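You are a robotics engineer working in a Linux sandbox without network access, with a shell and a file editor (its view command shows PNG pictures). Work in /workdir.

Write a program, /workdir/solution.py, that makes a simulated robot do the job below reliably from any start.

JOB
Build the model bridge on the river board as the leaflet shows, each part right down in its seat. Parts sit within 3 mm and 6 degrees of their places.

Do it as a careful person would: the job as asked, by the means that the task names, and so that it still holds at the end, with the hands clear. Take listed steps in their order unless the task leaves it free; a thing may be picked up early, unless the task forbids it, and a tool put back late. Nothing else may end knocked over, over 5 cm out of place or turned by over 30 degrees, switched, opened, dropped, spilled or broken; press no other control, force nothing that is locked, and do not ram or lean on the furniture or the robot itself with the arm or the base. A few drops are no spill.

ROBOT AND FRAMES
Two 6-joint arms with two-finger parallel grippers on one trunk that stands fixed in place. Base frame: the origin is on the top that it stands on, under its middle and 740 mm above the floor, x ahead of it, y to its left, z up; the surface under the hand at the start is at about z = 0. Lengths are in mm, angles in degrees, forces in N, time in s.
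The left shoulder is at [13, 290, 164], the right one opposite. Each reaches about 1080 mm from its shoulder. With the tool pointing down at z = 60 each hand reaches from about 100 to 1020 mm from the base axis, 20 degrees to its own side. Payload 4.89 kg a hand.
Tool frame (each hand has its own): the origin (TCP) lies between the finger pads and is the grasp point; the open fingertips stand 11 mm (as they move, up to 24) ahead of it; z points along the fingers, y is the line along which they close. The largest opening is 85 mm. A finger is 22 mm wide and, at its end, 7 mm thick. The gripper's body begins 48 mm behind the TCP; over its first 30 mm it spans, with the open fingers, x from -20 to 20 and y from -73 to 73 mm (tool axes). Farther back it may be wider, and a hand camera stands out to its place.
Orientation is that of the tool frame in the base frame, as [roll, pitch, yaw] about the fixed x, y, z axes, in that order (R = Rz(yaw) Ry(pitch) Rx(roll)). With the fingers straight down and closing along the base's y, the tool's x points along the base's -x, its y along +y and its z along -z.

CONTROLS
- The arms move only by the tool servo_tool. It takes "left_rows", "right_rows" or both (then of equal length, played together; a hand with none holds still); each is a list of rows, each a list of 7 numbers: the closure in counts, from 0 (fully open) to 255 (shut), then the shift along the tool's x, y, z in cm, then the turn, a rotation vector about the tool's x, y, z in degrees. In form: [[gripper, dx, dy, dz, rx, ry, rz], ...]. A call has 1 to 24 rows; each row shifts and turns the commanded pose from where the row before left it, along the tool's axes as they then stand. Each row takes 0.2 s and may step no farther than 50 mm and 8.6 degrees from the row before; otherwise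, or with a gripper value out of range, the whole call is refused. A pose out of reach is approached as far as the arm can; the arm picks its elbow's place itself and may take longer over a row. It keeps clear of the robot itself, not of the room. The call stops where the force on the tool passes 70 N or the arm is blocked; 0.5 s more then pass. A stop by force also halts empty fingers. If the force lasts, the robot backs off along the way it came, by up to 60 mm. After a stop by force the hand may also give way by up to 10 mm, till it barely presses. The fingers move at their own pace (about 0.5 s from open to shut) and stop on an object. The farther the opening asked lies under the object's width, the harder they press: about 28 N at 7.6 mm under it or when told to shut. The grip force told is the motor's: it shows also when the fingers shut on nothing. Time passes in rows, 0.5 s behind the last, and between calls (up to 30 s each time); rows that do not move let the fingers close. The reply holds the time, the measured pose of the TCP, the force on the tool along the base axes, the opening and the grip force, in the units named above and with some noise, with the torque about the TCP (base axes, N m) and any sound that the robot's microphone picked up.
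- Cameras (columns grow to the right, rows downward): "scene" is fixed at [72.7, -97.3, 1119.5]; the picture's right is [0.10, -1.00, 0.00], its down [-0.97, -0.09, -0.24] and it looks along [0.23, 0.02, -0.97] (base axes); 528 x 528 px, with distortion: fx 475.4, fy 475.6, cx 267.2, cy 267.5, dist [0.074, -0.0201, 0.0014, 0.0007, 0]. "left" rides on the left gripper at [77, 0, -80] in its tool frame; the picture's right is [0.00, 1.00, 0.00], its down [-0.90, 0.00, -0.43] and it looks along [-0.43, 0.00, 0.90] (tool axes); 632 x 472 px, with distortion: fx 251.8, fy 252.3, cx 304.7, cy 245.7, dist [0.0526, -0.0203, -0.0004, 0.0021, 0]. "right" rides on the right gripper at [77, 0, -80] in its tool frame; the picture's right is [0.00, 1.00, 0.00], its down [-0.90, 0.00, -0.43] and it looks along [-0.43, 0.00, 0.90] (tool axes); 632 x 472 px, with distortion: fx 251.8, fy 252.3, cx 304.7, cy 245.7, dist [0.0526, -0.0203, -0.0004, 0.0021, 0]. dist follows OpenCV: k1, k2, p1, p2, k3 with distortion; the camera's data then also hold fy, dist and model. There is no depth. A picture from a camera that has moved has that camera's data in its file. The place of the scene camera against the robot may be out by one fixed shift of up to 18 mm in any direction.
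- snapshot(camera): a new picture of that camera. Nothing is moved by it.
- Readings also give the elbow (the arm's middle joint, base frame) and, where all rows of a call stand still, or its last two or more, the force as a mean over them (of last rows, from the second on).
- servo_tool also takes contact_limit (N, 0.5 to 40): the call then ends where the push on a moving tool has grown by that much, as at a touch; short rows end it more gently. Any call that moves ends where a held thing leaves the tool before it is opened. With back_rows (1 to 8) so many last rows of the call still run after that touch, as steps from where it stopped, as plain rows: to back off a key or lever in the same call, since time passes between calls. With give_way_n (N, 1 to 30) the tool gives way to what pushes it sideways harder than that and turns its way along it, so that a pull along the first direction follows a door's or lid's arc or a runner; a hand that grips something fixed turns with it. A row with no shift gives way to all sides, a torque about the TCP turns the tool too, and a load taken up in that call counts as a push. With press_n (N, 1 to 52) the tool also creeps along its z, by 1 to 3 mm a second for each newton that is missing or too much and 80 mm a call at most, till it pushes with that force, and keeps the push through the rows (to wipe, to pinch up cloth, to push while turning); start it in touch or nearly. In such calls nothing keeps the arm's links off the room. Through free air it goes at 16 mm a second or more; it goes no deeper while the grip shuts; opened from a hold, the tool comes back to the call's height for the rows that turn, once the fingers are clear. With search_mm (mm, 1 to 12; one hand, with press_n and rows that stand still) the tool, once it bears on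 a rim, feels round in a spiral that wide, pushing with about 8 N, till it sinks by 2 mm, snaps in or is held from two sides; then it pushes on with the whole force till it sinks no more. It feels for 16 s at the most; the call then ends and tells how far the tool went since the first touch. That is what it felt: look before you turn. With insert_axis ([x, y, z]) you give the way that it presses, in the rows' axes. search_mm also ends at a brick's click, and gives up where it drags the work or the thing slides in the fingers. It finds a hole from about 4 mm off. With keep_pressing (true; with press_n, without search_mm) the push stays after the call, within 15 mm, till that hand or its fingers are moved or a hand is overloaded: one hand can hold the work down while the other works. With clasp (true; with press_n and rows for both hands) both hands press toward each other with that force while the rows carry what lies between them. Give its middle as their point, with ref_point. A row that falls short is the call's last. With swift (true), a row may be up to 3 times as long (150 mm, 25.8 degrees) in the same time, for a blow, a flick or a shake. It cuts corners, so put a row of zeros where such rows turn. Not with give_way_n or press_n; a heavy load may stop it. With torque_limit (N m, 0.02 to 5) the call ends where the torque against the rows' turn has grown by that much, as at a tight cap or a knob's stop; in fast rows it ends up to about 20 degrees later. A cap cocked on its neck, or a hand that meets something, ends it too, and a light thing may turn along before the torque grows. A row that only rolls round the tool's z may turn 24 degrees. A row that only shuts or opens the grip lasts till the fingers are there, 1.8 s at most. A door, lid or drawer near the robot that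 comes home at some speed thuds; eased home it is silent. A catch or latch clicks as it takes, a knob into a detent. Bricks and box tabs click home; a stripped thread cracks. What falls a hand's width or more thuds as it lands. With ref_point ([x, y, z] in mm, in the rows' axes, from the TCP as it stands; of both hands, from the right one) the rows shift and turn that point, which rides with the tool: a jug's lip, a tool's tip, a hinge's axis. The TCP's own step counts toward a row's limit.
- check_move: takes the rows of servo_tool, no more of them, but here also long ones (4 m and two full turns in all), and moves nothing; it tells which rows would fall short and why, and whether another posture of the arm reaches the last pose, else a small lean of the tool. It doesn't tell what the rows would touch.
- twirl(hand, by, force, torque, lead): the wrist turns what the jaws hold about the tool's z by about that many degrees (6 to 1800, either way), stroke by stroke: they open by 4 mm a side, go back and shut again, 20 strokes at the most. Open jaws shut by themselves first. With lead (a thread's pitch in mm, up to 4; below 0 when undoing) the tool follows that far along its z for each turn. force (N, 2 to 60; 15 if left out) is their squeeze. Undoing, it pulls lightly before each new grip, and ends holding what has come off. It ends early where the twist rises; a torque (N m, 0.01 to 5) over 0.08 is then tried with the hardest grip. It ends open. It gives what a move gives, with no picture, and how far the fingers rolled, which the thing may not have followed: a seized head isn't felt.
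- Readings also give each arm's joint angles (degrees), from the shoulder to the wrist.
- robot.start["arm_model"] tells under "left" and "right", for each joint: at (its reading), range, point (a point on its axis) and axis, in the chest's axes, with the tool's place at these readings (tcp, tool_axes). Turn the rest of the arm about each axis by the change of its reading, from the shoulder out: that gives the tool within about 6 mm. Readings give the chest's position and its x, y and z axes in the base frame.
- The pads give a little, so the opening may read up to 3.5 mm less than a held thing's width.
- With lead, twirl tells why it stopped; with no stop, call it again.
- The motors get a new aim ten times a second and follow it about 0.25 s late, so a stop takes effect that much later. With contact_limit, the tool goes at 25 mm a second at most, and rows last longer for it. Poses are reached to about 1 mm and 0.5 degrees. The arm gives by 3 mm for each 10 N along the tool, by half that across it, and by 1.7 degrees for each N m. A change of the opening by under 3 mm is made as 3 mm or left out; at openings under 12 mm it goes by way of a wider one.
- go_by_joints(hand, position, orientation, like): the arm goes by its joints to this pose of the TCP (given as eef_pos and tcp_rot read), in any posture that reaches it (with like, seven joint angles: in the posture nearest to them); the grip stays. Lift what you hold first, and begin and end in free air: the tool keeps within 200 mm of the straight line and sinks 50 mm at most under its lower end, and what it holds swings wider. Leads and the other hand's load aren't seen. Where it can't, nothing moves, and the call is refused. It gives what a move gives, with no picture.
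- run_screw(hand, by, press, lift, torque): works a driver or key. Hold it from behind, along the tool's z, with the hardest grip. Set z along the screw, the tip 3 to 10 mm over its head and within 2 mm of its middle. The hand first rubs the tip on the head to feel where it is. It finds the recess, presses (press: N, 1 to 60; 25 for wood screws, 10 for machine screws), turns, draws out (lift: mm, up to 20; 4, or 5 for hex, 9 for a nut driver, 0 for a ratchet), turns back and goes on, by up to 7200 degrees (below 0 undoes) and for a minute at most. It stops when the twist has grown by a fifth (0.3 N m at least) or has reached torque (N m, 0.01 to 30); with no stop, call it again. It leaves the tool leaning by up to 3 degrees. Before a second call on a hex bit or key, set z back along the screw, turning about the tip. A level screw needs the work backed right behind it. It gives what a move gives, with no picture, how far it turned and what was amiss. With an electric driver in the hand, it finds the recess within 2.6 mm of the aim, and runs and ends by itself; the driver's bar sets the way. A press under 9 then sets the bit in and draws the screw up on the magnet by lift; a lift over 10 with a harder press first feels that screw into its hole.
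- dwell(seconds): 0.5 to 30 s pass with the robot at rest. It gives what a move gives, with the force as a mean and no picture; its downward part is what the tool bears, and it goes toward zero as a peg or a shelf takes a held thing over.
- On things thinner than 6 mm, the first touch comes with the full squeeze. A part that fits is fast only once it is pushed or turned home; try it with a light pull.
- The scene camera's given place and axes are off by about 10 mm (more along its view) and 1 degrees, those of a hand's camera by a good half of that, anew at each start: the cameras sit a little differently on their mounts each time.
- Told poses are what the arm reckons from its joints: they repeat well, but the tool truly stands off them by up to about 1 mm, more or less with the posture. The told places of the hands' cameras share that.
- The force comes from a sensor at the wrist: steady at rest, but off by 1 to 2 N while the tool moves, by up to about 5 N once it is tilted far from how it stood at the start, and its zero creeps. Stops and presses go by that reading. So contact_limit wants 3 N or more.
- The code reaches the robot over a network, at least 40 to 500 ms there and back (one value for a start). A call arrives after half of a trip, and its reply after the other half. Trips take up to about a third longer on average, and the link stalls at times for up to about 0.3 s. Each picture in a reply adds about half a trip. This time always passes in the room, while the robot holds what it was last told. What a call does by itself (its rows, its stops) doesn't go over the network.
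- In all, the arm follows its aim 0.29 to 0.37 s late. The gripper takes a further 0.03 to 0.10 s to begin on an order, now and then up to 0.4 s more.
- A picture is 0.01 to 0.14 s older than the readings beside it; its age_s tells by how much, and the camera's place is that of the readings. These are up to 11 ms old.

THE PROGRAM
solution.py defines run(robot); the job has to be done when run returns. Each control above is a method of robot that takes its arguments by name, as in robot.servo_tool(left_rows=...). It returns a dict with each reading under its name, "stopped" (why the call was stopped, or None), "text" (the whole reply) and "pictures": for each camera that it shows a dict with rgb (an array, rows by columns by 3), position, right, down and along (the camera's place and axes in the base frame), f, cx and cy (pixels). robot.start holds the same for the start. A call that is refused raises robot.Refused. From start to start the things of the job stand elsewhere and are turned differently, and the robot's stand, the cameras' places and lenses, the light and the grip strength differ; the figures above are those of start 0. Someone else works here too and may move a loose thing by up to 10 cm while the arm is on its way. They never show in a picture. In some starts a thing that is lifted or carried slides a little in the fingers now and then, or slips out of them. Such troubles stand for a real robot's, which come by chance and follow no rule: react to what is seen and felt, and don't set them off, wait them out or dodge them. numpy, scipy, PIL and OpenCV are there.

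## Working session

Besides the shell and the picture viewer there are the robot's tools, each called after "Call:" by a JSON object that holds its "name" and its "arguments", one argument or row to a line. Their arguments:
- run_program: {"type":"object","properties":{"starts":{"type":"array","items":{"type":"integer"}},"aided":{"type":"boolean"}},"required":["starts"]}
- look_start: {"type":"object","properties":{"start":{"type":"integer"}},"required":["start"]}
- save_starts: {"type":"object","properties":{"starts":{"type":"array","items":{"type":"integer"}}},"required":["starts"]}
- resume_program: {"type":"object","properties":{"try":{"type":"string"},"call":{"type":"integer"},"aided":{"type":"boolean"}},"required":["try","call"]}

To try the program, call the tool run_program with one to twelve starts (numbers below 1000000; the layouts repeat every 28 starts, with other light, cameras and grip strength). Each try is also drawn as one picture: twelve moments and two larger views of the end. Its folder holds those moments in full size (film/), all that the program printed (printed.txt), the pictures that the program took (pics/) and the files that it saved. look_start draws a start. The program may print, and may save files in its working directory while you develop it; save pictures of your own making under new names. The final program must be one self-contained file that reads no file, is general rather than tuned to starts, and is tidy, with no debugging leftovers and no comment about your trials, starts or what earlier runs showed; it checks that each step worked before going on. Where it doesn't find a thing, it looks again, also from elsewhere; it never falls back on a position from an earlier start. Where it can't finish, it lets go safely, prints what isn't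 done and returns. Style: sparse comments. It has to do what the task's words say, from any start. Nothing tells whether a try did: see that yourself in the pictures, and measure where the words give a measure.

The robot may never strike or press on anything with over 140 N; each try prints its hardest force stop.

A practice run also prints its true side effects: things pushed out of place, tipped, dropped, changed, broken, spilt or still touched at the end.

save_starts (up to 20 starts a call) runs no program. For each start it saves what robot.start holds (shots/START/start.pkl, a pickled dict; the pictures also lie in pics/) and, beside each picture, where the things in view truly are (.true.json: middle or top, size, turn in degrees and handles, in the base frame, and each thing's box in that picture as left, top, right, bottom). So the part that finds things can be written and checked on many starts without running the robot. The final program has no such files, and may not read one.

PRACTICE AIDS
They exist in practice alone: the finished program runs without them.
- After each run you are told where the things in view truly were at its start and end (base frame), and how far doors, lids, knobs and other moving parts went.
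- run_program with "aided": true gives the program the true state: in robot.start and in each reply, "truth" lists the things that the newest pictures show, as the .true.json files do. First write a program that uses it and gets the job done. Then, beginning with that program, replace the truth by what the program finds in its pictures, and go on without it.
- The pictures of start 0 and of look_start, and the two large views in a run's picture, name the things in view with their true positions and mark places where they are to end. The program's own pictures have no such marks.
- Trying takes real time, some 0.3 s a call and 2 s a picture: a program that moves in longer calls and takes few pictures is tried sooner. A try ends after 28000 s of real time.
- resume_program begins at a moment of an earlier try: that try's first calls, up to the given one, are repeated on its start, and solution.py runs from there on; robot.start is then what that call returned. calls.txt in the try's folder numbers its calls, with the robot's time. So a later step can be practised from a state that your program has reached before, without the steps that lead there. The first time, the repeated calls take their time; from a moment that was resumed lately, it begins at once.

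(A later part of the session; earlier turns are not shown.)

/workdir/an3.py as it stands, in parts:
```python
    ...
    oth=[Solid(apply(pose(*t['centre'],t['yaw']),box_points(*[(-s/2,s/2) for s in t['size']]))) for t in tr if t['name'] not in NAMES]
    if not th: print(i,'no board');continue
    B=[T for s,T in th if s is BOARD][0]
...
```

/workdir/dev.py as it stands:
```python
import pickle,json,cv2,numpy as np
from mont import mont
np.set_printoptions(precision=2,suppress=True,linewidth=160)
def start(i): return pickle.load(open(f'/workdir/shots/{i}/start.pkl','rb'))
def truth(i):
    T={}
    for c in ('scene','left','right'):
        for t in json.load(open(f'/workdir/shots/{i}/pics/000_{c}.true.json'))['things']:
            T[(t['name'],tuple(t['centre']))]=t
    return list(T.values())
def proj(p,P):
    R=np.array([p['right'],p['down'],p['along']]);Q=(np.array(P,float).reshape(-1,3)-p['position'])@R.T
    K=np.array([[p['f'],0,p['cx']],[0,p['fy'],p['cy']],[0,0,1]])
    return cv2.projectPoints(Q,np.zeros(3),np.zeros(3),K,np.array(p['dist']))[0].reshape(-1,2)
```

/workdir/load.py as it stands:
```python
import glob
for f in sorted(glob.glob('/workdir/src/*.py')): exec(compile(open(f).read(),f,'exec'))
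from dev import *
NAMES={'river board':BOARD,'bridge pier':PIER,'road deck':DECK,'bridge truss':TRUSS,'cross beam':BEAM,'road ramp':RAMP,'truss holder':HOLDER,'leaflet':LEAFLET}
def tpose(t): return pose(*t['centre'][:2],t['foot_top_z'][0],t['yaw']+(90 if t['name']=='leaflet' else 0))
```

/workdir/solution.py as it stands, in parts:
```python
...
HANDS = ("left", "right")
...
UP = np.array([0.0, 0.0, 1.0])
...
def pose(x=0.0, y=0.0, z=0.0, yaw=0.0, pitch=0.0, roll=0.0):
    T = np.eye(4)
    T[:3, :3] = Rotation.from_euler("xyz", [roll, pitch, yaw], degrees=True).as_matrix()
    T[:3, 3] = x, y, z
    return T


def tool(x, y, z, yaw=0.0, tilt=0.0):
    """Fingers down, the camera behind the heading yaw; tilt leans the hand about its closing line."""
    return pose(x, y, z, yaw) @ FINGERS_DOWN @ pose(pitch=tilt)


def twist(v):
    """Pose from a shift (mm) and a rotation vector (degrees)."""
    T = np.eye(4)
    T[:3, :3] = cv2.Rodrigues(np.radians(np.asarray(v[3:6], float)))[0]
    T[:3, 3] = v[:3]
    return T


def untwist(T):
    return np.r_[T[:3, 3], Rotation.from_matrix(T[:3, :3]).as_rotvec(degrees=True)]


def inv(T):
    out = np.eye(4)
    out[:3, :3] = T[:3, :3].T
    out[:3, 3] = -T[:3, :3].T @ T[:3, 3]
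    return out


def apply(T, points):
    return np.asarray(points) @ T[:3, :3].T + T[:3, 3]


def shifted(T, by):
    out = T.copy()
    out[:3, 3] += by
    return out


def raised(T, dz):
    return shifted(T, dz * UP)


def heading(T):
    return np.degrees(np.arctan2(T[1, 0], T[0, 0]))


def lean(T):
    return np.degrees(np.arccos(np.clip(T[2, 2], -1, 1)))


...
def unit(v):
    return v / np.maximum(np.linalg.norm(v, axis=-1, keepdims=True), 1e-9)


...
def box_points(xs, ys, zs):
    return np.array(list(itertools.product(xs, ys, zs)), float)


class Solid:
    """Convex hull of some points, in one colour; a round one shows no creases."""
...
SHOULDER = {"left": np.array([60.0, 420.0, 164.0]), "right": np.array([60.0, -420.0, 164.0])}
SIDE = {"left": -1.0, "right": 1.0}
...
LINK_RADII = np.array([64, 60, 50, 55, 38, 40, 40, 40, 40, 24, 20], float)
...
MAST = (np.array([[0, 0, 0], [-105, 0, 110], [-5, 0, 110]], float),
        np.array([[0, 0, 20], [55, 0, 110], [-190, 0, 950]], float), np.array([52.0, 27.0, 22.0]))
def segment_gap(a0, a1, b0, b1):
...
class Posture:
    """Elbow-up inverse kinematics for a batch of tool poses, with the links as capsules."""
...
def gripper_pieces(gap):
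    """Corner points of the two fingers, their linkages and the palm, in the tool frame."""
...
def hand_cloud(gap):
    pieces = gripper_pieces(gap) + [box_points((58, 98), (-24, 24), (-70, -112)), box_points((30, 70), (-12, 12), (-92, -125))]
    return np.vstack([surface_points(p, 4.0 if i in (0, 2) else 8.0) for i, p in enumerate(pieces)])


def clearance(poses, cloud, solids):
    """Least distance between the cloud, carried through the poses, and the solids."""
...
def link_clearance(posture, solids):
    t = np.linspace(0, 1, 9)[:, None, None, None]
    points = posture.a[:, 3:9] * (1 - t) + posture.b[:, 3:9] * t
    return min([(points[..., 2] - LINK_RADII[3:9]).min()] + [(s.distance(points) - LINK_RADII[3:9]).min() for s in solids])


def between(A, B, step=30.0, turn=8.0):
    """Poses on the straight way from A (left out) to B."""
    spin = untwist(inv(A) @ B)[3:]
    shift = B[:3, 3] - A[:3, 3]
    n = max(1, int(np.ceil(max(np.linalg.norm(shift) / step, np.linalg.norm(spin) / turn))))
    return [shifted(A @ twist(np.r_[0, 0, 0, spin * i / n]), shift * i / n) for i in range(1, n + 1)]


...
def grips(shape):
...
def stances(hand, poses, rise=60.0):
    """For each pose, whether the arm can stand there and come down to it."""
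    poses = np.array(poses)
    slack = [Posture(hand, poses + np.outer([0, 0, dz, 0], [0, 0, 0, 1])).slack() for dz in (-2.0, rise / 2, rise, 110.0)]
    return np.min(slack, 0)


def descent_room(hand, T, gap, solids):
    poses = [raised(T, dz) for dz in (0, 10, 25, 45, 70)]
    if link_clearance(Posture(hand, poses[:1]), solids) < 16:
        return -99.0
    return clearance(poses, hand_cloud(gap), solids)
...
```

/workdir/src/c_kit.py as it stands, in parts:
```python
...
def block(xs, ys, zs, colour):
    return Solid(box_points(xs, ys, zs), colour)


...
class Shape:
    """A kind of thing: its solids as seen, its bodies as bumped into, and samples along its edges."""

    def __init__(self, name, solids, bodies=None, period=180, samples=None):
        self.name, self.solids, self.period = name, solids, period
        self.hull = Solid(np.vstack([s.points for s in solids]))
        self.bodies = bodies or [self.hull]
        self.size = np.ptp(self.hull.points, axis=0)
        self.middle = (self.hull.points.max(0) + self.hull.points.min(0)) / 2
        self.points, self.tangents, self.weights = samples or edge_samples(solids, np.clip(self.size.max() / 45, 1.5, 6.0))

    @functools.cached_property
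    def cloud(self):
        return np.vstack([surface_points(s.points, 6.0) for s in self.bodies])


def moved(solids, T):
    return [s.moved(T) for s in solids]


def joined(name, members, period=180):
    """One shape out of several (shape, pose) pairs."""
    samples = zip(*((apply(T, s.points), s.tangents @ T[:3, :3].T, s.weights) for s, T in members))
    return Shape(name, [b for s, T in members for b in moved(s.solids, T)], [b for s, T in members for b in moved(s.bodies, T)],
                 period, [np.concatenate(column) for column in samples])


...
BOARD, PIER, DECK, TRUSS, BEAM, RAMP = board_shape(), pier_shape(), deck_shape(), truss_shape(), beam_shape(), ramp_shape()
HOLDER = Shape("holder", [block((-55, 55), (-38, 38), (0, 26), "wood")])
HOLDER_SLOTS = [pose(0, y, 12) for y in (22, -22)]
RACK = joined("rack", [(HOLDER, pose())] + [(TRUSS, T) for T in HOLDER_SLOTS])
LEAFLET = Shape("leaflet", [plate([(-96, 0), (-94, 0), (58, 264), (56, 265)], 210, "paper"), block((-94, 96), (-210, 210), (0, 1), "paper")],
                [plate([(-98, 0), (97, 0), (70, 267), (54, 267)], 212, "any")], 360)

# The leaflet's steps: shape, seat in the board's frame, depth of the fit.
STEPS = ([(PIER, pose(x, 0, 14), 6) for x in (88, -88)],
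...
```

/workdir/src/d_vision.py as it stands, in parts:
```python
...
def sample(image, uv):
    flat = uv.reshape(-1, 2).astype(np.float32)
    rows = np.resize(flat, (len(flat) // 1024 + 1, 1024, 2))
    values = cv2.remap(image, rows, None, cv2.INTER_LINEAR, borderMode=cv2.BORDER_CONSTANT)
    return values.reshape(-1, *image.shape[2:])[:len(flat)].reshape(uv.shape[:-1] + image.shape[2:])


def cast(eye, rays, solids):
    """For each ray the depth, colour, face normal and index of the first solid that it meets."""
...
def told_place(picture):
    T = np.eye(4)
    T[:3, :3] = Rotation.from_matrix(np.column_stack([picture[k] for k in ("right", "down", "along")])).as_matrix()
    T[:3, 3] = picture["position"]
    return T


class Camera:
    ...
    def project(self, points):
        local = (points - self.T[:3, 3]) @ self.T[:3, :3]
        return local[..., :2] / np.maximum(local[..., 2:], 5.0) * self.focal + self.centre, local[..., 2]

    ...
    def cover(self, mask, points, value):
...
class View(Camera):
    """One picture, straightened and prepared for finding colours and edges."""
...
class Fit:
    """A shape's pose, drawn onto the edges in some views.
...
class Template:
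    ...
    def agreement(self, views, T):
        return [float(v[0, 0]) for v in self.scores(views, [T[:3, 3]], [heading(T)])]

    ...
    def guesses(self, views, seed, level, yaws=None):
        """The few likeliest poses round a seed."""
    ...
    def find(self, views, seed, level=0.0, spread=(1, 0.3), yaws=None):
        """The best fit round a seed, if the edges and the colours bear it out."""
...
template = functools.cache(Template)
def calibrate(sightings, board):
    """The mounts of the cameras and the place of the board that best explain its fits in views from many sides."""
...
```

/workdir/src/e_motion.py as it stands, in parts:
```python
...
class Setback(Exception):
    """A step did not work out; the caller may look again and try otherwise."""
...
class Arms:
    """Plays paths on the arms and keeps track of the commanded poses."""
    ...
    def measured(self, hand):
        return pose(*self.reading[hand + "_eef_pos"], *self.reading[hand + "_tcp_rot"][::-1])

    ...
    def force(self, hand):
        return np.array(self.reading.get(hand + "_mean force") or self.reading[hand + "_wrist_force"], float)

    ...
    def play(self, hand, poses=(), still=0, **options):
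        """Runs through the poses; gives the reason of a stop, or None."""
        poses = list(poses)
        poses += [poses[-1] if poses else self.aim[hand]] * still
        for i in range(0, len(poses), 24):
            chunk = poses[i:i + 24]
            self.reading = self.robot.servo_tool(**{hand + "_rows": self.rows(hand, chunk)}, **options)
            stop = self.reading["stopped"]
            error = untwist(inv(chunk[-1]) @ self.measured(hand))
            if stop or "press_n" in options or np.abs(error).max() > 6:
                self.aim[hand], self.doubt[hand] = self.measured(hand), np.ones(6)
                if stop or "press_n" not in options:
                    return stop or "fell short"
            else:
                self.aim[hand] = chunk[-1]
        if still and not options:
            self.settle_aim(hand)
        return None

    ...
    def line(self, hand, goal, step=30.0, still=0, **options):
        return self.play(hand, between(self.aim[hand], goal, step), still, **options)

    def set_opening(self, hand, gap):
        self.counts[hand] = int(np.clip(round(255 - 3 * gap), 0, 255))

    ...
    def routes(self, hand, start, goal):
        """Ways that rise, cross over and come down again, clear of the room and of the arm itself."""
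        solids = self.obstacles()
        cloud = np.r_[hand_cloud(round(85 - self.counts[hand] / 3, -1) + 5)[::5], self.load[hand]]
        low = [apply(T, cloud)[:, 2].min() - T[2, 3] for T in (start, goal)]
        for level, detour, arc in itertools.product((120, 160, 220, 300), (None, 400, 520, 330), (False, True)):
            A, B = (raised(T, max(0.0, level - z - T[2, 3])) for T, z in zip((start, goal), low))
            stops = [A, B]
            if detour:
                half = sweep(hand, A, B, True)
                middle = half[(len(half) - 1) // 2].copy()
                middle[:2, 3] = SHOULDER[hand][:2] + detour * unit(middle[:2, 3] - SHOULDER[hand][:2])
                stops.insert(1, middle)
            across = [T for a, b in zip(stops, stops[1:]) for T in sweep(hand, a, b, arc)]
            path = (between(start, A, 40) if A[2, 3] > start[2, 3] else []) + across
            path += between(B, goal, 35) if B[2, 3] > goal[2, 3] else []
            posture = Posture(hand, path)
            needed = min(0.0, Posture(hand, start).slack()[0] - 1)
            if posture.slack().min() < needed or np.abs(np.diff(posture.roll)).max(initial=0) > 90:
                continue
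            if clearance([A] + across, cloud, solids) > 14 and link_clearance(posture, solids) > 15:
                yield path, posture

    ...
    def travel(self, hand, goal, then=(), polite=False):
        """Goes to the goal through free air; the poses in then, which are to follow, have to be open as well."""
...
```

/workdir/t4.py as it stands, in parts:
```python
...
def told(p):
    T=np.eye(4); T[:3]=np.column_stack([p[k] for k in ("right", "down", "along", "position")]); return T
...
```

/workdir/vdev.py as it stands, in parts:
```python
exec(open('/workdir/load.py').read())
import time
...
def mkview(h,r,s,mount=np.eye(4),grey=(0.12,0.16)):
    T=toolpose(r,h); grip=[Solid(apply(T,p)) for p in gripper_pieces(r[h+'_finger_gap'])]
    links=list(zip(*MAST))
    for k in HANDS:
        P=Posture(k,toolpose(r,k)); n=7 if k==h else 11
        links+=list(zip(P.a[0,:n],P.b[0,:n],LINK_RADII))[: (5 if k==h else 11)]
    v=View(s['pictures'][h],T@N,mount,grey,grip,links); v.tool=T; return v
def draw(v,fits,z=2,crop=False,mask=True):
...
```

```bash
cd /workdir && python - <<'E'
import re
p='src/c_kit.py'; s=open(p).read()
s=s.replace('''        self.name, self.solids, self.period = name, solids, period
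''','''        self.name, self.solids, self.period, self.members = name, solids, period, [(self, np.eye(4))]
''')
s=s.replace('''def joined(name, members, period=180):
    """One shape out of several (shape, pose) pairs."""
    samples = zip(*((apply(T, s.points), s.tangents @ T[:3, :3].T, s.weights) for s, T in members))
    return Shape(name, [b for s, T in members for b in moved(s.solids, T)], [b for s, T in members for b in moved(s.bodies, T)],
                 period, [np.concatenate(column) for column in samples])
''','''def joined(name, members, period=360):
    """One shape out of several (shape, pose) pairs."""
    samples = zip(*((apply(T, s.points), s.tangents @ T[:3, :3].T, s.weights) for s, T in members))
    shape = Shape(name, [b for s, T in members for b in moved(s.solids, T)], [b for s, T in members for b in moved(s.bodies, T)],
                  period, [np.concatenate(column) for column in samples])
    shape.members = members
    return shape
''')
s=s.replace('''HOLDER_SLOTS = [pose(0, y, 12) for y in (22, -22)]
RACK = joined("rack", [(HOLDER, pose())] + [(TRUSS, T) for T in HOLDER_SLOTS])
''','''RACK = joined("rack", [(HOLDER, pose()), (TRUSS, pose(0, 22, 12)), (TRUSS, pose(0, -22, 12))], 180)
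''')
s=s[:s.index("# The leaflet's steps")]+'''# The leaflet's steps: the part, the depth of its fit, and its seats in the board's frame.
STEPS = [(PIER, 6, [pose(x, 0, 14) for x in (88, -88)]),
         (DECK, 12, [pose(0, 0, 48)]),
         (TRUSS, 8, [pose(0, y, 54) for y in (22, -22)]),
         (BEAM, 13, [pose(x, 0, 113) for x in (0, 42, -42)]),
         (RAMP, 6, [pose(160, 0, 14, 180), pose(-160, 0, 14)])]
'''
open(p,'w').write(s)

p='src/e_motion.py'; s=open(p).read()
s=s.replace('''        poses = list(poses)
        poses += [poses''','''        poses = [T for a, b in itertools.pairwise([self.aim[hand], *poses]) for T in between(a, b, 49, 8.5)]
        poses += [poses''')
s=s.replace('''        low = [apply(T, cloud)[:, 2].min() - T[2, 3] for T in (start, goal)]
''','''        low = [apply(T, cloud)[:, 2].min() - T[2, 3] for T in (start, goal)]
        here = Posture(hand, start)
        slack, link_room = min(0.0, here.slack()[0] - 1), min(15.0, link_clearance(here, solids) - 5)
''')
s=s.replace('''            needed = min(0.0, Posture(hand, start).slack()[0] - 1)
            if posture.slack().min() < needed or''','''            if posture.slack().min() < slack or''')
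s=s.replace('''            if clearance([A] + across, cloud, solids) > 14 and link_clearance(posture, solids) > 15:
''','''            if clearance(across, cloud, solids) > min(14.0, clearance(raised(A, 60), cloud, solids) - 5) and link_clearance(posture, solids) > link_room:
''')
open(p,'w').write(s)
E
cat > src/g_room.py <<'E'
# ---------------------------------------------------------------- knowing the room

CELLS = box_points(np.arange(-160, 681, 40), np.arange(-960, 961, 40), (0,))
SIGHT = 520.0


class Thing:
    """What stands and moves as one: a loose part, the holder with its trusses, the board with what is built."""

    def __init__(self, shape, T, level=0.0, merit=1.0):
        self.shape, self.T, self.level, self.merit = shape, T, level, merit

    def upright(self):
        return pose(*self.T[:2, 3], self.level, heading(self.T))

    def without(self, index):
        rest = [member for i, member in enumerate(self.shape.members) if i != index]
        return [Thing(joined(self.shape.name, rest), self.T, self.level)] if rest else []


def bodies(things):
    return [body for thing in things for body in moved(thing.shape.bodies, thing.T)]


def solids(things):
    return [solid for thing in things for solid in moved(thing.shape.solids, thing.T)]


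def convincing(fit):
    return fit is not None and fit.support > 0.46 and fit.colour > 0.4 and fit.seen > 0.6


def rough_board_fit(view, guess):
    """The board's pose as a camera sees it that may sit well off its told place."""
    fit = Fit([view], BOARD, guess, (10, 10, 10, 1, 1, 3), search=(12, 12, 0, 0, 0, 2))
    fit = Fit([view], BOARD, fit.T, (10, 10, 10, 1, 1, 3), search=(4, 4, 14, 0, 0, 0))
    fit = Fit([view], BOARD, fit.T, (20, 20, 20, 3, 3, 3), search=(4, 4, 4, 0, 0, 0))
    return fit if fit.support > 0.6 and fit.count > 190 else None


class Room:
    """Looks round with the hand cameras and keeps track of what stands where."""

    def __init__(self, robot):
        self.robot, self.arms = robot, Arms(robot, self.obstacles)
        self.told = {h: inv(self.arms.measured(h)) @ told_place(robot.start["pictures"][h]) for h in HANDS}
        self.mounts, self.greys = {h: np.eye(4) for h in HANDS}, {h: (0.12, 0.16) for h in HANDS}
        self.site, self.things, self.sightings, self.recent = None, [], [], []
        self.looks = np.zeros(len(CELLS))
        self.lookouts = functools.cache(self.lookouts)

    def everything(self):
        return self.things + [self.site] * (self.site is not None)

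    def bounds(self):
        """The wall behind the leaflet; until that is found, all the space where it might stand."""
        x, y = self.site.T[:2, 3] if self.site else (0.0, np.inf)
        backs = [t.T[0, 3] + 115 for t in self.things if t.shape is LEAFLET and abs(t.T[1, 3] - y) < 350]
        wall = [block((min(backs, default=max(570, x + 330)), 2000), (-2000, 2000), (0, 2000), "any")]
        return wall + [block((max(350, x + 130), 2000), (-2000, 2000), (0, 270), "any")] * (not backs)

    def obstacles(self):
        return bodies(self.everything()) + self.bounds()

    def others(self, thing):
        return [t for t in self.everything() if t is not thing]

    def parts(self, shape):
        return [(t, i, t.T @ T) for t in self.things for i, (member, T) in enumerate(t.shape.members) if member is shape]

    def look(self, hand):
        picture = self.robot.snapshot(camera=hand)["pictures"][hand]
        T, links = self.arms.measured(hand), list(zip(*MAST))
        for h in HANDS:
            posture = Posture(h, self.arms.measured(h))
            links += list(zip(posture.a[0], posture.b[0], LINK_RADII))[:5 if h == hand else None]
        gripper = [Solid(apply(T, piece)) for piece in gripper_pieces(self.arms.gap(hand))]
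        view = View(picture, T @ self.told[hand], self.mounts[hand], self.greys[hand], gripper, links)
        view.hand, view.tool = hand, T
        REC.view(view)  # dev
        return view

    def survey_look(self, hand):
        view = self.look(hand)
        self.greys[hand] = view.grey
        self.recent = self.recent[-13:] + [view]
        uv, depth = view.project(CELLS)
        rays = CELLS - view.T[:3, 3]
        clear = cast(view.T[:3, 3], rays, bodies(t for t in self.everything() if t.shape.size[2] > 60))[0] > 0.97
        inside = sample(cv2.erode(view.free, np.ones((41, 41)), borderValue=0), uv) > 0.99
        self.looks += inside & clear & (depth > 0) & (np.linalg.norm(rays, axis=1) < SIGHT)
        return view

    def lookouts(self, hand):
        """High poses of a hand, and which cells of the table each of them shows."""
        poses = np.array([tool(x, y, 325, yaw, tilt) for x, y, yaw, tilt in itertools.product(
            (0, 130, 260, 390), range(-780, 781, 130), range(-120, 181, 60), (0, 20))])
        poses = poses[Posture(hand, poses).slack() > 10]
        posture, shown = Posture(hand, poses), []
        for T, a, b in zip(poses @ self.told[hand], posture.a, posture.b):
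            x, y, z = apply(inv(T), CELLS).T
            seen = (np.abs(x) < 1.05 * z) & (y > -0.85 * z) & (y < np.maximum(0.15 * z, np.abs(x) - 0.3 * z))
            seen &= np.sqrt(x * x + y * y + z * z) < SIGHT
            gaps = segment_gap(T[:3, 3], CELLS[seen, None], np.r_[a[:5], MAST[0]], np.r_[b[:5], MAST[1]])
            seen[seen] = (gaps > np.r_[LINK_RADII[:5], MAST[2]] + 20).all(1)
            shown.append(seen)
        return poses, np.array(shown, np.float32)

    def look_further(self, focus, width, hands=HANDS):
        """Takes a picture from where most can be seen of what has been seen least."""
        want = np.exp(-(np.linalg.norm(CELLS[:, :2] - focus[:2], axis=1) / width) ** 2) * 0.2 ** self.looks
        want[CELLS[:, 0] > self.bounds()[0].points[:, 0].min()] = 0
        options = []
        for hand in hands:
            poses, shown = self.lookouts(hand)
            way = np.linalg.norm(poses[:, :3] - self.arms.aim[hand][:3], axis=1) @ [100, 100, 0, 1]
            options += [(gain, hand, T) for gain, T in zip(shown @ want / (1 + way / 3000) * (way > 60), poses)]
        obstacles = self.obstacles()
        options = (o for o in sorted(options, key=lambda o: -o[0]) if descent_room(o[1], o[2], 85, obstacles) > 20)
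        for _, hand, T in itertools.islice(options, 12):
            if self.arms.travel(hand, T):
                trace("lookout", hand, T[:3, 3], heading(T) + 180)  # dev
                return self.survey_look(hand)
        raise Setback("there is no way to a place to look from")

    def sight_board(self, view):
        """Adds a view of the bare board to those that tell how the cameras sit."""
        fit = self.site and rough_board_fit(view, self.site.T)
        if not fit:
            seeds = template(BOARD).seeds(view, view.free > 0, 0.0)[:3]
            fits = (rough_board_fit(view, T) for seed in seeds for T in template(BOARD).guesses([view], seed, 0.0))
            fit = next(filter(None, fits), None)
            if not fit:
                trace("no board")  # dev
                return False
            self.sightings, self.site = [], Thing(BOARD, fit.T)
        self.sightings.append((view.hand, copy.copy(view), fit))
        mounts, self.site.T = calibrate(self.sightings, self.site.upright())
        self.mounts.update(mounts)
        for v in self.recent:
            v.T = v.told @ self.mounts[v.hand]
        trace("board", view.hand, fit.count, fit.support, self.site.T[:2, 3], heading(self.site.T), untwist(mounts[view.hand]))  # dev
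        return True

    def sighted(self, hand):
        return sum(h == hand for h, _, _ in self.sightings)

    def study_board(self, hand):
        """Looks at the board from several heights and sides."""
        good = 0
        for z, yaw in ((280, 0), (200, 90), (135, 0), (135, -60), (200, -90), (160, 45), (240, -45)):
            board, obstacles = self.site.T, self.obstacles()
            facing = wrap(heading(board) + 90, 180) + SIDE[hand] * yaw
            for turn, along, tilt in itertools.product((0, 25, -25), (0, 70, -70, 140, -140), (0, 15)):
                back = (z + 80) * np.tan(np.radians(10 + tilt)) - 77
                T = pose(*apply(board, [along, 0, z]), facing + turn) @ tool(-back, 0, 0, 0, tilt)
                if Posture(hand, T).slack()[0] > 8 and descent_room(hand, T, 85, obstacles) > 20 and self.arms.travel(hand, T):
                    good += self.sight_board(self.survey_look(hand))
                    break
            if good == 4:
                return

    def find_leaflets(self, view):
        for seed in template(LEAFLET).seeds(view, self.unexplained(view), 0.0)[:3]:
            if not any(t.shape is LEAFLET and np.linalg.norm(seed[:2] - t.T[:2, 3]) < 230 for t in self.things):
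                views = [v for v in self.recent if sample(v.free, v.project(seed[None])[0])[0] > 0.5][-5:] or [view]
                fit = template(LEAFLET).find(views, seed, yaws=np.arange(-15, 16, 5.0))
                if fit and fit.support > 0.45 and fit.colour > 0.3:
                    trace("leaflet", fit.T[:2, 3], fit.support, fit.colour, fit.seen)  # dev
                    self.things.append(Thing(LEAFLET, fit.T))

    def unexplained(self, view):
        mask = np.zeros(view.free.shape, np.uint8)
        for body in bodies(self.everything()):
            view.cover(mask, body.points, 1)
        return (cv2.dilate(mask, np.ones((7, 7))) == 0) & (view.free > 0)

    def in_plain_sight(self, view, thing):
        points = apply(thing.T, (thing.shape.hull.points + thing.shape.middle) / 2)
        uv, depth = view.project(points)
        rays = points - view.T[:3, 3]
        hidden = cast(view.T[:3, 3], rays, bodies(self.others(thing)))[0] < 1
        return ((sample(view.free, uv) > 0.5) & (depth > 30) & ~hidden).mean() > 0.7 and np.linalg.norm(rays[0]) < SIGHT

    def confirm(self, view, thing):
        """Measures a thing's place anew; tells whether it is still about there."""
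        shape, around = thing.shape, solids(t for t in self.others(thing) if t.shape is not LEAFLET)
        fit = Fit([view], shape, thing.upright(), (5, 5, 0.7, 0.25, 0.25, 4), around, (4, 4, 0, 0, 0, min(5, 500 / shape.size.max())))
        fit.colour, fit.seen = template(shape).agreement([view], fit.T)
        if not convincing(fit):
            trace("doubt", shape.name, fit.support, fit.colour, fit.seen, fit.count)  # dev
            fit = template(shape).find([view], thing.T[:3, 3], thing.level)
        if convincing(fit):
            trace("confirm", shape.name, fit.support, fit.colour, fit.seen, fit.count, untwist(inv(thing.T) @ fit.T))  # dev
            thing.T, thing.merit = fit.T, fit.support + fit.colour
        return convincing(fit)

    def digest(self, view, shapes):
        """Drops the things that a view shows to be gone, and adds those of these shapes that are new in it."""
        for thing in list(self.things):
            if thing.shape is not LEAFLET and self.in_plain_sight(view, thing):
                colour = template(thing.shape).agreement([view], thing.T)[0]
                if colour < 0.3 and not self.confirm(view, thing) and colour < 0.15:
                    trace("gone", thing.shape.name, thing.T[:2, 3], colour)  # dev
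                    self.things.remove(thing)
        for shape in shapes:
            for seed in template(shape).seeds(view, self.unexplained(view), 0.0):
                fit = template(shape).find([view], seed)
                if convincing(fit) and clearance(fit.T, shape.cloud, self.obstacles()) > -3:
                    trace("found", shape.name, fit.T[:2, 3], heading(fit.T), fit.support, fit.colour, fit.seen)  # dev
                    self.things.append(Thing(shape, fit.T, 0.0, fit.support + fit.colour))

    def explore(self):
        for hand in HANDS:
            self.arms.line(hand, raised(self.arms.aim[hand], max(0.0, 325 - self.arms.aim[hand][2, 3])), still=2)
        for _ in range(12):
            if self.sight_board(self.look_further(self.site.T[:3, 3] if self.site else np.array([220.0, 0.0]), 500)):
                break
        else:
            raise Setback("the river board was not found")
        for _ in range(4):
            self.find_leaflets(self.recent[-1])
            if len(self.bounds()) == 1:
                break
            self.look_further(self.site.T[:3, 3] + [280, 0, 0], 200)
        for hand in HANDS:
            self.study_board(hand)
        self.things = []
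        for view in self.recent:
            self.find_leaflets(view)
        for view in self.recent:
            self.digest(view, (RACK, DECK, RAMP, BEAM, PIER))
E
cat > src/h_job.py <<'E'
# ---------------------------------------------------------------- building

HOVER = 60.0
NUDGES = [(0, 0), (0, 0), (1.6, 0), (-1.6, 0), (0, 1.4), (0, -1.4), (0, 0), (2.8, 0), (-2.8, 0)]


class Move:
    """Which hand takes which part how, and where it puts it."""

    def __init__(self, cost, hand, thing, index, grip, seat, turn):
        self.cost, self.hand, self.thing, self.index, self.grip, self.seat, self.turn = cost, hand, thing, index, grip, seat, turn
        self.opening = min(85, grip.width + 20)

    def pick(self):
        return self.thing.T @ self.thing.shape.members[self.index][1] @ self.grip.T


def tightness(room, ample):
    return np.where(room > 1.5, 4 * np.maximum(1 - room / ample, 0) ** 2, np.inf)


class Builder:
    def __init__(self, robot):
        self.room = Room(robot)
        self.arms, self.built, self.failures = self.room.arms, [], []

    def open_seats(self, step):
        return [seat for seat in step[2] if not any(seat is T for _, T in self.built)]

    def kinds(self):
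        """The shapes to look out for."""
        racks = [RACK] * (len(self.open_seats(STEPS[2])) == 2)
        return racks + [step[0] for step in (STEPS[1], STEPS[4], STEPS[3], STEPS[0]) if self.open_seats(step)]

    def search(self, steps, focus, width, looks):
        """Looks round until the parts for these steps are all known."""
        for _ in range(looks):
            if all(len(self.room.parts(step[0])) >= len(self.open_seats(step)) for step in steps):
                return
            view = self.room.look_further(focus, width)
            self.room.find_leaflets(view)
            self.room.digest(view, self.kinds())

    def best_move(self, step, thing, index, liked=None):
        shape, site = step[0], self.room.site.T
        place, holds = thing.T @ thing.shape.members[index][1], grips(shape)
        options = []
        for hand in (h for h in HANDS if self.room.sighted(h) >= 3):
            costs = np.array([g.cost for g in holds]) + tightness(stances(hand, [place @ g.T for g in holds]), 20)
            costs += np.linalg.norm(place[:2, 3] - SHOULDER[hand][:2]) / 700
            for seat, turn in itertools.product(self.open_seats(step), range(0, 360, shape.period)):
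                total = costs + tightness(stances(hand, [site @ seat @ pose(yaw=turn) @ g.T for g in holds]), 20)
                total += np.linalg.norm((site @ seat)[:2, 3] - SHOULDER[hand][:2]) / 700
                options += [Move(c, hand, thing, index, g, seat, turn) for c, g in zip(total, holds) if c < np.inf]
        for move in options:
            move.cost += sum(1.5 + 4 * (move.grip is grip) for hand, failed, grip in self.failures if (hand, failed) == (move.hand, thing))
            move.cost -= 1.0 * (liked is not None and (move.hand, move.grip) == (liked.hand, liked.grip))
        around = bodies(self.room.others(thing) + thing.without(index)) + self.room.bounds()
        best = None
        for move in sorted(options, key=lambda m: m.cost):
            if best and best.cost <= move.cost:
                break
            rooms = {}
            for gap in (move.opening, move.grip.width + 10):
                rooms[gap] = tightness(descent_room(move.hand, move.pick(), gap, around), 10) + (gap < move.opening)
            move.opening = min(rooms, key=rooms.get)
            move.cost += rooms[move.opening]
            if move.cost < np.inf:
                move.cost += tightness(descent_room(move.hand, site @ move.seat @ pose(yaw=move.turn) @ move.grip.T, move.grip.width + 8, around), 6)
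            if move.cost < (best.cost if best else np.inf):
                best = move
        return best

    def approach(self, step):
        """Hovers over a part that can be taken to its seat, having seen it from there."""
        moves = [self.best_move(step, thing, index) for thing, index, _ in self.room.parts(step[0])]
        move = max(filter(None, moves), key=lambda m: m.cost, default=None)
        for _ in range(4):
            if not move:
                break
            trace("move", step[0].name, move.hand, move.cost, move.pick()[:3, 3], heading(move.pick()) + 180, 180 - lean(move.pick()), move.opening)  # dev
            hand, hover = move.hand, raised(move.pick(), HOVER)
            self.arms.set_opening(hand, move.opening)
            if self.arms.travel(hand, hover, then=[move.pick()]):
                view = self.room.look(hand)
                there = self.room.confirm(view, move.thing)
                if not there:
                    self.room.things.remove(move.thing)
                self.room.digest(view, self.kinds())
                if not there:
                    raise Setback(f"the {step[0].name} is no longer where it was", move.thing.T[:3, 3])
                if np.abs(untwist(inv(hover) @ raised(move.pick(), HOVER))).max() < 8:
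                    again = self.best_move(step, move.thing, move.index, move)
                    if again and (again.hand, again.grip, again.opening) == (hand, move.grip, move.opening):
                        return again
            else:
                self.failures.append((hand, move.thing, move.grip))
            move = self.best_move(step, move.thing, move.index, move)
        raise Setback(f"no way was found to take a {step[0].name} to its seat")

    def take(self, move):
        """Grips the part and lifts it; gives its pose in the tool's frame."""
        hand, arms, T = move.hand, self.arms, move.pick()
        shape = move.thing.shape.members[move.index][0]
        arms.line(hand, raised(T, HOVER - 8))
        stop = arms.line(hand, T, step=6, still=2, contact_limit=8)
        if not stop:
            held = inv(arms.measured(hand)) @ T @ inv(move.grip.T)
            arms.set_opening(hand, 0)
            arms.play(hand, still=2)
        if stop or abs(arms.gap(hand) - move.grip.width) > 3.6:
            trace("take failed", stop, arms.gap(hand), untwist(inv(T) @ arms.measured(hand)))  # dev
            self.failures.append((hand, move.thing, move.grip))
            self.let_go(hand, move.opening)
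            raise Setback(f"the {shape.name} was not gripped")
        # The pads centre the part and square it up; along them it stays where it stood.
        miss = untwist(held @ move.grip.T) * [1, 0, 1, 0, 1, 0]
        trace("took", arms.gap(hand), untwist(held @ move.grip.T), arms.force(hand))  # dev
        held = twist(miss) @ inv(move.grip.T)
        self.room.things = self.room.others(move.thing)[:-1] + move.thing.without(move.index)
        arms.load[hand] = apply(held, shape.cloud[::3])
        self.carry(hand, arms.line(hand, raised(arms.aim[hand], 24), step=8))
        return held

    def carry(self, hand, stop):
        if stop:
            raise Setback(f"the {hand} hand was stopped: {stop}")

    def let_go(self, hand, gap):
        self.arms.set_opening(hand, gap)
        self.arms.load[hand] = np.zeros((0, 3))
        self.arms.play(hand, still=2)
        self.arms.line(hand, raised(self.arms.aim[hand], HOVER), step=15, still=2)

    def in_hand(self, view, shape, held):
        """The part's pose in the tool's frame; it may have slid along the pads."""
        across = np.abs(held[1, :3]) > 0.7

        def spread(slide, squeeze, spin, skew):
            return np.r_[np.where(across, squeeze, slide), np.where(across, spin, skew)]

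        around, guess = solids([self.room.site]), view.tool @ held
        near = Fit([view], shape, guess, spread(0.6, 0.3, 1.0, 0.4), around, held=True)
        wide = Fit([view], shape, guess, spread(5, 0.3, 6, 0.5), around, spread(8, 0, 8, 0), held=True)
        trace(" held", near.count, near.support, untwist(inv(guess) @ near.T), wide.support, untwist(inv(guess) @ wide.T))  # dev
        REC.fit(view, near, around, True)  # dev
        return inv(view.tool) @ (wide if wide.support > near.support + 0.06 else near).T

    def seat_pose(self, views, seat, shape, held):
        """Where the seat is, from the board and, higher up, from the parts that it lies in."""
        for view in views:
            view.hide(moved(shape.solids, view.tool @ held))
        site = self.room.site
        fit = Fit(views, site.shape, site.upright(), (3, 3, 1, 0.15, 0.15, 1), search=(4, 4, 0, 0, 0, 1))
        trace(" site", fit.count, fit.support, untwist(inv(site.T) @ fit.T), fit.doubt)  # dev
        if fit.support < 0.4:
            raise Setback("the board is not where it was")
        site.T = fit.T
        bearers = [(s, T) for s, T in self.built if s is not shape and s is self.bearer(shape)]
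        if bearers:
            rest = joined("rest", [m for m in site.shape.members if m[0] is not bearers[0][0]])
            fit = Fit(views, joined("bearers", bearers), site.T, (0.5, 0.5, 0.5, 0.1, 0.1, 0.3), moved(rest.solids, site.T))
            trace(" bearers", fit.count, fit.support, untwist(inv(site.T) @ fit.T), fit.doubt)  # dev
        for view in views: REC.fit(view, fit, [], False)  # dev
        return fit.T @ seat

    def bearer(self, shape):
        return {DECK: PIER, TRUSS: DECK, BEAM: TRUSS}.get(shape)

    def put(self, step, move, held):
        shape, depth, _ = step
        hand, arms, room = move.hand, self.arms, self.room
        seat = move.seat @ pose(yaw=move.turn)
        goal = room.site.T @ seat @ inv(held)
        cloud, obstacles = np.r_[hand_cloud(move.grip.width), arms.load[hand]], room.obstacles()
        above = raised(goal, depth + 35)
        nearer = -np.sign(goal[:2, 1] @ (goal[:2, 3] - arms.aim[hand][:2, 3]))
        for side in (55 * nearer, -55 * nearer, 0):
            aside = shifted(above, side * goal[:3, 1])
            if clearance(between(aside, above, 10), cloud, obstacles) > 10 and Posture(hand, aside).slack()[0] > 3:
                if arms.travel(hand, aside, then=[above, goal]):
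                    break
        else:
            raise Setback(f"no way was found to carry the {shape.name}")
        views = [room.look(hand)]
        held = self.in_hand(views[0], shape, held)
        place = self.seat_pose(views, seat, shape, held)
        self.carry(hand, arms.line(hand, raised(place @ inv(held), depth + 30)))
        for nudge in NUDGES:
            if not any(nudge):
                self.carry(hand, arms.line(hand, raised(place @ inv(held), depth + 7), step=12, still=2))
                views = [views[0], room.look(hand)]
                held = self.in_hand(views[1], shape, held)
                place = self.seat_pose(views, seat, shape, held)
            goal = shifted(place @ inv(held), nudge[0] * unit(np.cross(goal[:3, 1], UP)) + nudge[1] * goal[:3, 1])
            self.carry(hand, arms.line(hand, raised(goal, depth + 4)))
            stop = arms.line(hand, raised(goal, -1.5), step=2, contact_limit=4)
            trace(" down", nudge, bool(stop), untwist(inv(place) @ arms.measured(hand) @ held), arms.force(hand))  # dev
            arms.play(hand, still=4, press_n=9, insert_axis=[float(v) for v in -goal[2, :3]])
            trace(" press", untwist(inv(place) @ arms.measured(hand) @ held), place[:3, :3].T @ arms.force(hand), arms.reading["stopped"])  # dev
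            if arms.measured(hand)[2, 3] - goal[2, 3] < 1.8:
                return
            self.carry(hand, arms.line(hand, raised(arms.aim[hand], goal[2, 3] + depth + 4 - arms.aim[hand][2, 3]), step=4))
        raise Setback(f"the {shape.name} would not go into its seat")

    def add_part(self, step):
        shape = step[0]
        move = self.approach(step)
        held = self.take(move)
        self.put(step, move, held)
        self.let_go(move.hand, min(85, move.grip.width + 8))
        view, site = self.room.look(move.hand), self.room.site
        board = Fit([view], site.shape, site.T, (3, 3, 1, 0.15, 0.15, 1), moved(shape.solids, site.T @ move.seat), (3, 3, 0, 0, 0, 1))
        site.T = board.T
        fit = Fit([view], shape, site.T @ move.seat, (2, 2, 3, 3, 3, 2), solids([site]))
        trace("SEATED", shape.name, board.support, fit.count, fit.support, untwist(inv(site.T @ move.seat) @ fit.T), self.arms.reading["t"])  # dev
        self.built.append((shape, move.seat))
        site.shape = joined("site", [(BOARD, pose())] + self.built)

    def build(self):
        self.room.explore()
        self.search(STEPS, self.room.site.T[:3, 3], 450, 10)
        for step in STEPS:
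            setbacks = 0
            while self.open_seats(step):
                try:
                    self.search([step], self.room.site.T[:3, 3], 450, 6)
                    self.add_part(step)
                except Setback as setback:
                    print(setback.args[0])
                    setbacks += 1
                    if setbacks > 4 or any(len(load) for load in self.arms.load.values()):
                        return
                    self.room.looks[:] = 0
                    if len(setback.args) > 1:
                        self.search([step], setback.args[1], 150, 3)
        for hand in HANDS:
            self.arms.line(hand, raised(self.arms.aim[hand], max(0.0, 260 - self.arms.aim[hand][2, 3])))


def run(robot):
    robot = REC.wrap(robot)  # dev
    Builder(robot).build()
E
cat > devtail.py <<'E'
import pickle, os, time
def trace(*a):
    def f(x):
        if isinstance(x,(float,np.floating)): return f'{x:.2f}'
        if isinstance(x,np.ndarray): return '['+' '.join(f'{v:.1f}' for v in x.ravel())+']'
        return str(x)
    with open('trace.txt','a') as fh: fh.write(f'#{REC.n} '+' '.join(map(f,a))+'\n')
class Rec:
    n=0; pics=0
    def wrap(self,robot):
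        if getattr(robot,'replay',False): return robot
        rec=self
        class R:
            Refused=robot.Refused; start=robot.start
            def __getattr__(s,name):
                def call(**kw):
                    rec.n+=1
                    try: r=getattr(robot,name)(**kw)
                    except robot.Refused as e:
                        rec.save((name,kw,('refused',str(e)))); raise
                    rec.save((name,kw,r))
                    if name=='servo_tool' and r['stopped'] and 'contact_limit' not in kw: trace('STOP',r['stopped'][:150])
                    return r
                return call
        self.save(('start',{},robot.start)); return R()
    def save(self,item):
        with open('rec.pkl','ab') as fh: pickle.dump(item,fh)
    def view(self,v): v.n=self.n
    def fit(self,*a): pass
REC=Rec()
E
cat > mk.py <<'E'
import sys,glob,re
parts=[open(f).read().strip('\n') for f in sorted(glob.glob('/workdir/src/*.py'))]
s='\n\n\n'.join(parts)+'\n'
if 'final' in sys.argv: s=''.join(l for l in s.splitlines(True) if not l.rstrip().endswith('# dev'))
else: s+='\n\n'+open('/workdir/devtail.py').read()
open('/workdir/solution.py','w').write(s); compile(s,'solution.py','exec'); print(len(s.splitlines()),'lines')
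E
python - <<'E'
p='/workdir/src/d_vision.py'; s=open(p).read()
s=s.replace('''    @functools.cached_property
    def likeness''','''    def hide(self, solids):
        """Leaves out the part of the picture that a held thing covers."""
        mask = np.ones(self.free.shape, np.uint8)
        for solid in solids:
            self.cover(mask, solid.points, 0)
        self.free = self.free * cv2.erode(mask, np.ones((9, 9)), borderValue=1)

    @functools.cached_property
    def likeness''')
open(p,'w').write(s)
p='/workdir/load.py'; s=open(p).read()
s=s.replace("from dev import *","exec(open('/workdir/devtail.py').read())\nfrom dev import *")
open(p,'w').write(s)
E
python mk.py
```

```text
1453 lines
```

Call:
{"name": "run_program", "arguments": {
  "starts": [0,2]
}}

```text
start 0: the program ran to its end; ended at 412 s after 267 calls; force stops 0; side effects: bridge ramp1 is still touched; picture: runs/009_start0/film.png
truly, at the start (base frame, mm): river board middle [198.0, 80.0, 10.0], turned 75.0 degrees; bridge pier middle [454.0, 220.0, 23.0], turned -143.0 degrees; road ramp middle [203.0, -286.0, 24.0], turned 10.0 degrees; bridge pier middle [461.0, 317.0, 23.0], turned -171.0 degrees; road ramp middle [366.0, -448.0, 24.0], turned 16.0 degrees; road deck middle [290.0, 425.0, 7.0], turned -31.0 degrees; bridge truss middle [410.0, -4.0, 48.0], turned -113.0 degrees; bridge truss middle [451.0, -21.0, 48.0], turned -113.0 degrees; cross beam middle [445.0, 116.0, 10.0], turned -127.0 degrees; cross beam middle [450.0, -378.0, 10.0], turned -112.0 degrees; cross beam middle [488.0, -232.0, 10.0], turned -99.0 degrees; leaflet middle [615.0, 6.0, 133.0], turned -89.0 degrees; truss holder middle [430.0, -13.0, 13.0], turned -113.0 degrees
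truly, at the end (base frame, mm): river board middle [198.0, 80.0, 10.0], turned 75.0 degrees; bridge pier middle [221.0, 164.0, 37.0], turned -105.0 degrees; road ramp middle [203.0, -286.0, 24.0], turned 10.0 degrees; bridge pier middle [175.0, -5.0, 37.0], turned 75.0 degrees; road ramp middle [365.0, -448.0, 48.0], turned 16.0 degrees; road deck middle [199.0, 79.0, 55.0], turned -105.0 degrees; bridge truss middle [220.0, 73.0, 89.0], turned -105.0 degrees; bridge truss middle [178.0, 85.0, 89.0], turned -105.0 degrees; cross beam middle [210.0, 120.0, 122.0], turned -105.0 degrees; cross beam middle [188.0, 39.0, 122.0], turned -105.0 degrees; cross beam middle [198.0, 79.0, 122.0], turned -105.0 degrees; truss holder middle [430.0, -13.0, 13.0], turned -113.0 degrees; leaflet middle [615.0, 6.0, 133.0], turned -89.0 degrees
no way was found to carry the ramp

start 2: the program ran to its end; ended at 284 s after 171 calls; force stops 0; side effects: bridge truss0 is still touched; picture: runs/009_start2/film.png
truly, at the start (base frame, mm): river board middle [199.0, 34.0, 10.0], turned 80.0 degrees; bridge pier middle [314.0, 323.0, 23.0], turned -107.0 degrees; road ramp middle [282.0, -327.0, 24.0], turned 92.0 degrees; bridge pier middle [409.0, 339.0, 23.0], turned 141.0 degrees; road ramp middle [121.0, -297.0, 24.0], turned 140.0 degrees; road deck middle [387.0, 471.0, 7.0], turned -20.0 degrees; bridge truss middle [348.0, 44.0, 48.0], turned -97.0 degrees; bridge truss middle [392.0, 39.0, 48.0], turned -97.0 degrees; cross beam middle [395.0, -198.0, 10.0], turned -140.0 degrees; cross beam middle [355.0, -92.0, 10.0], turned -59.0 degrees; cross beam middle [461.0, -264.0, 10.0], turned 53.0 degrees; leaflet middle [556.0, 60.0, 133.0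], turned -87.0 degrees; truss holder middle [370.0, 42.0, 13.0], turned -97.0 degrees
truly, at the end (base frame, mm): river board middle [199.0, 34.0, 10.0], turned 80.0 degrees; bridge pier middle [184.0, -53.0, 37.0], turned -100.0 degrees; road ramp middle [282.0, -327.0, 24.0], turned 92.0 degrees; bridge pier middle [215.0, 120.0, 37.0], turned 80.0 degrees; road ramp middle [121.0, -297.0, 24.0], turned 140.0 degrees; road deck middle [200.0, 33.0, 55.0], turned -100.0 degrees; bridge truss middle [222.0, 27.0, 98.0], turned -100.0 degrees; bridge truss middle [179.0, 37.0, 89.0], turned -100.0 degrees; cross beam middle [395.0, -198.0, 10.0], turned -140.0 degrees; cross beam middle [355.0, -92.0, 10.0], turned -59.0 degrees; cross beam middle [461.0, -264.0, 10.0], turned 53.0 degrees; truss holder middle [370.0, 42.0, 13.0], turned -97.0 degrees; leaflet middle [556.0, 60.0, 133.0], turned -87.0 degrees
the truss would not go into its seat
```

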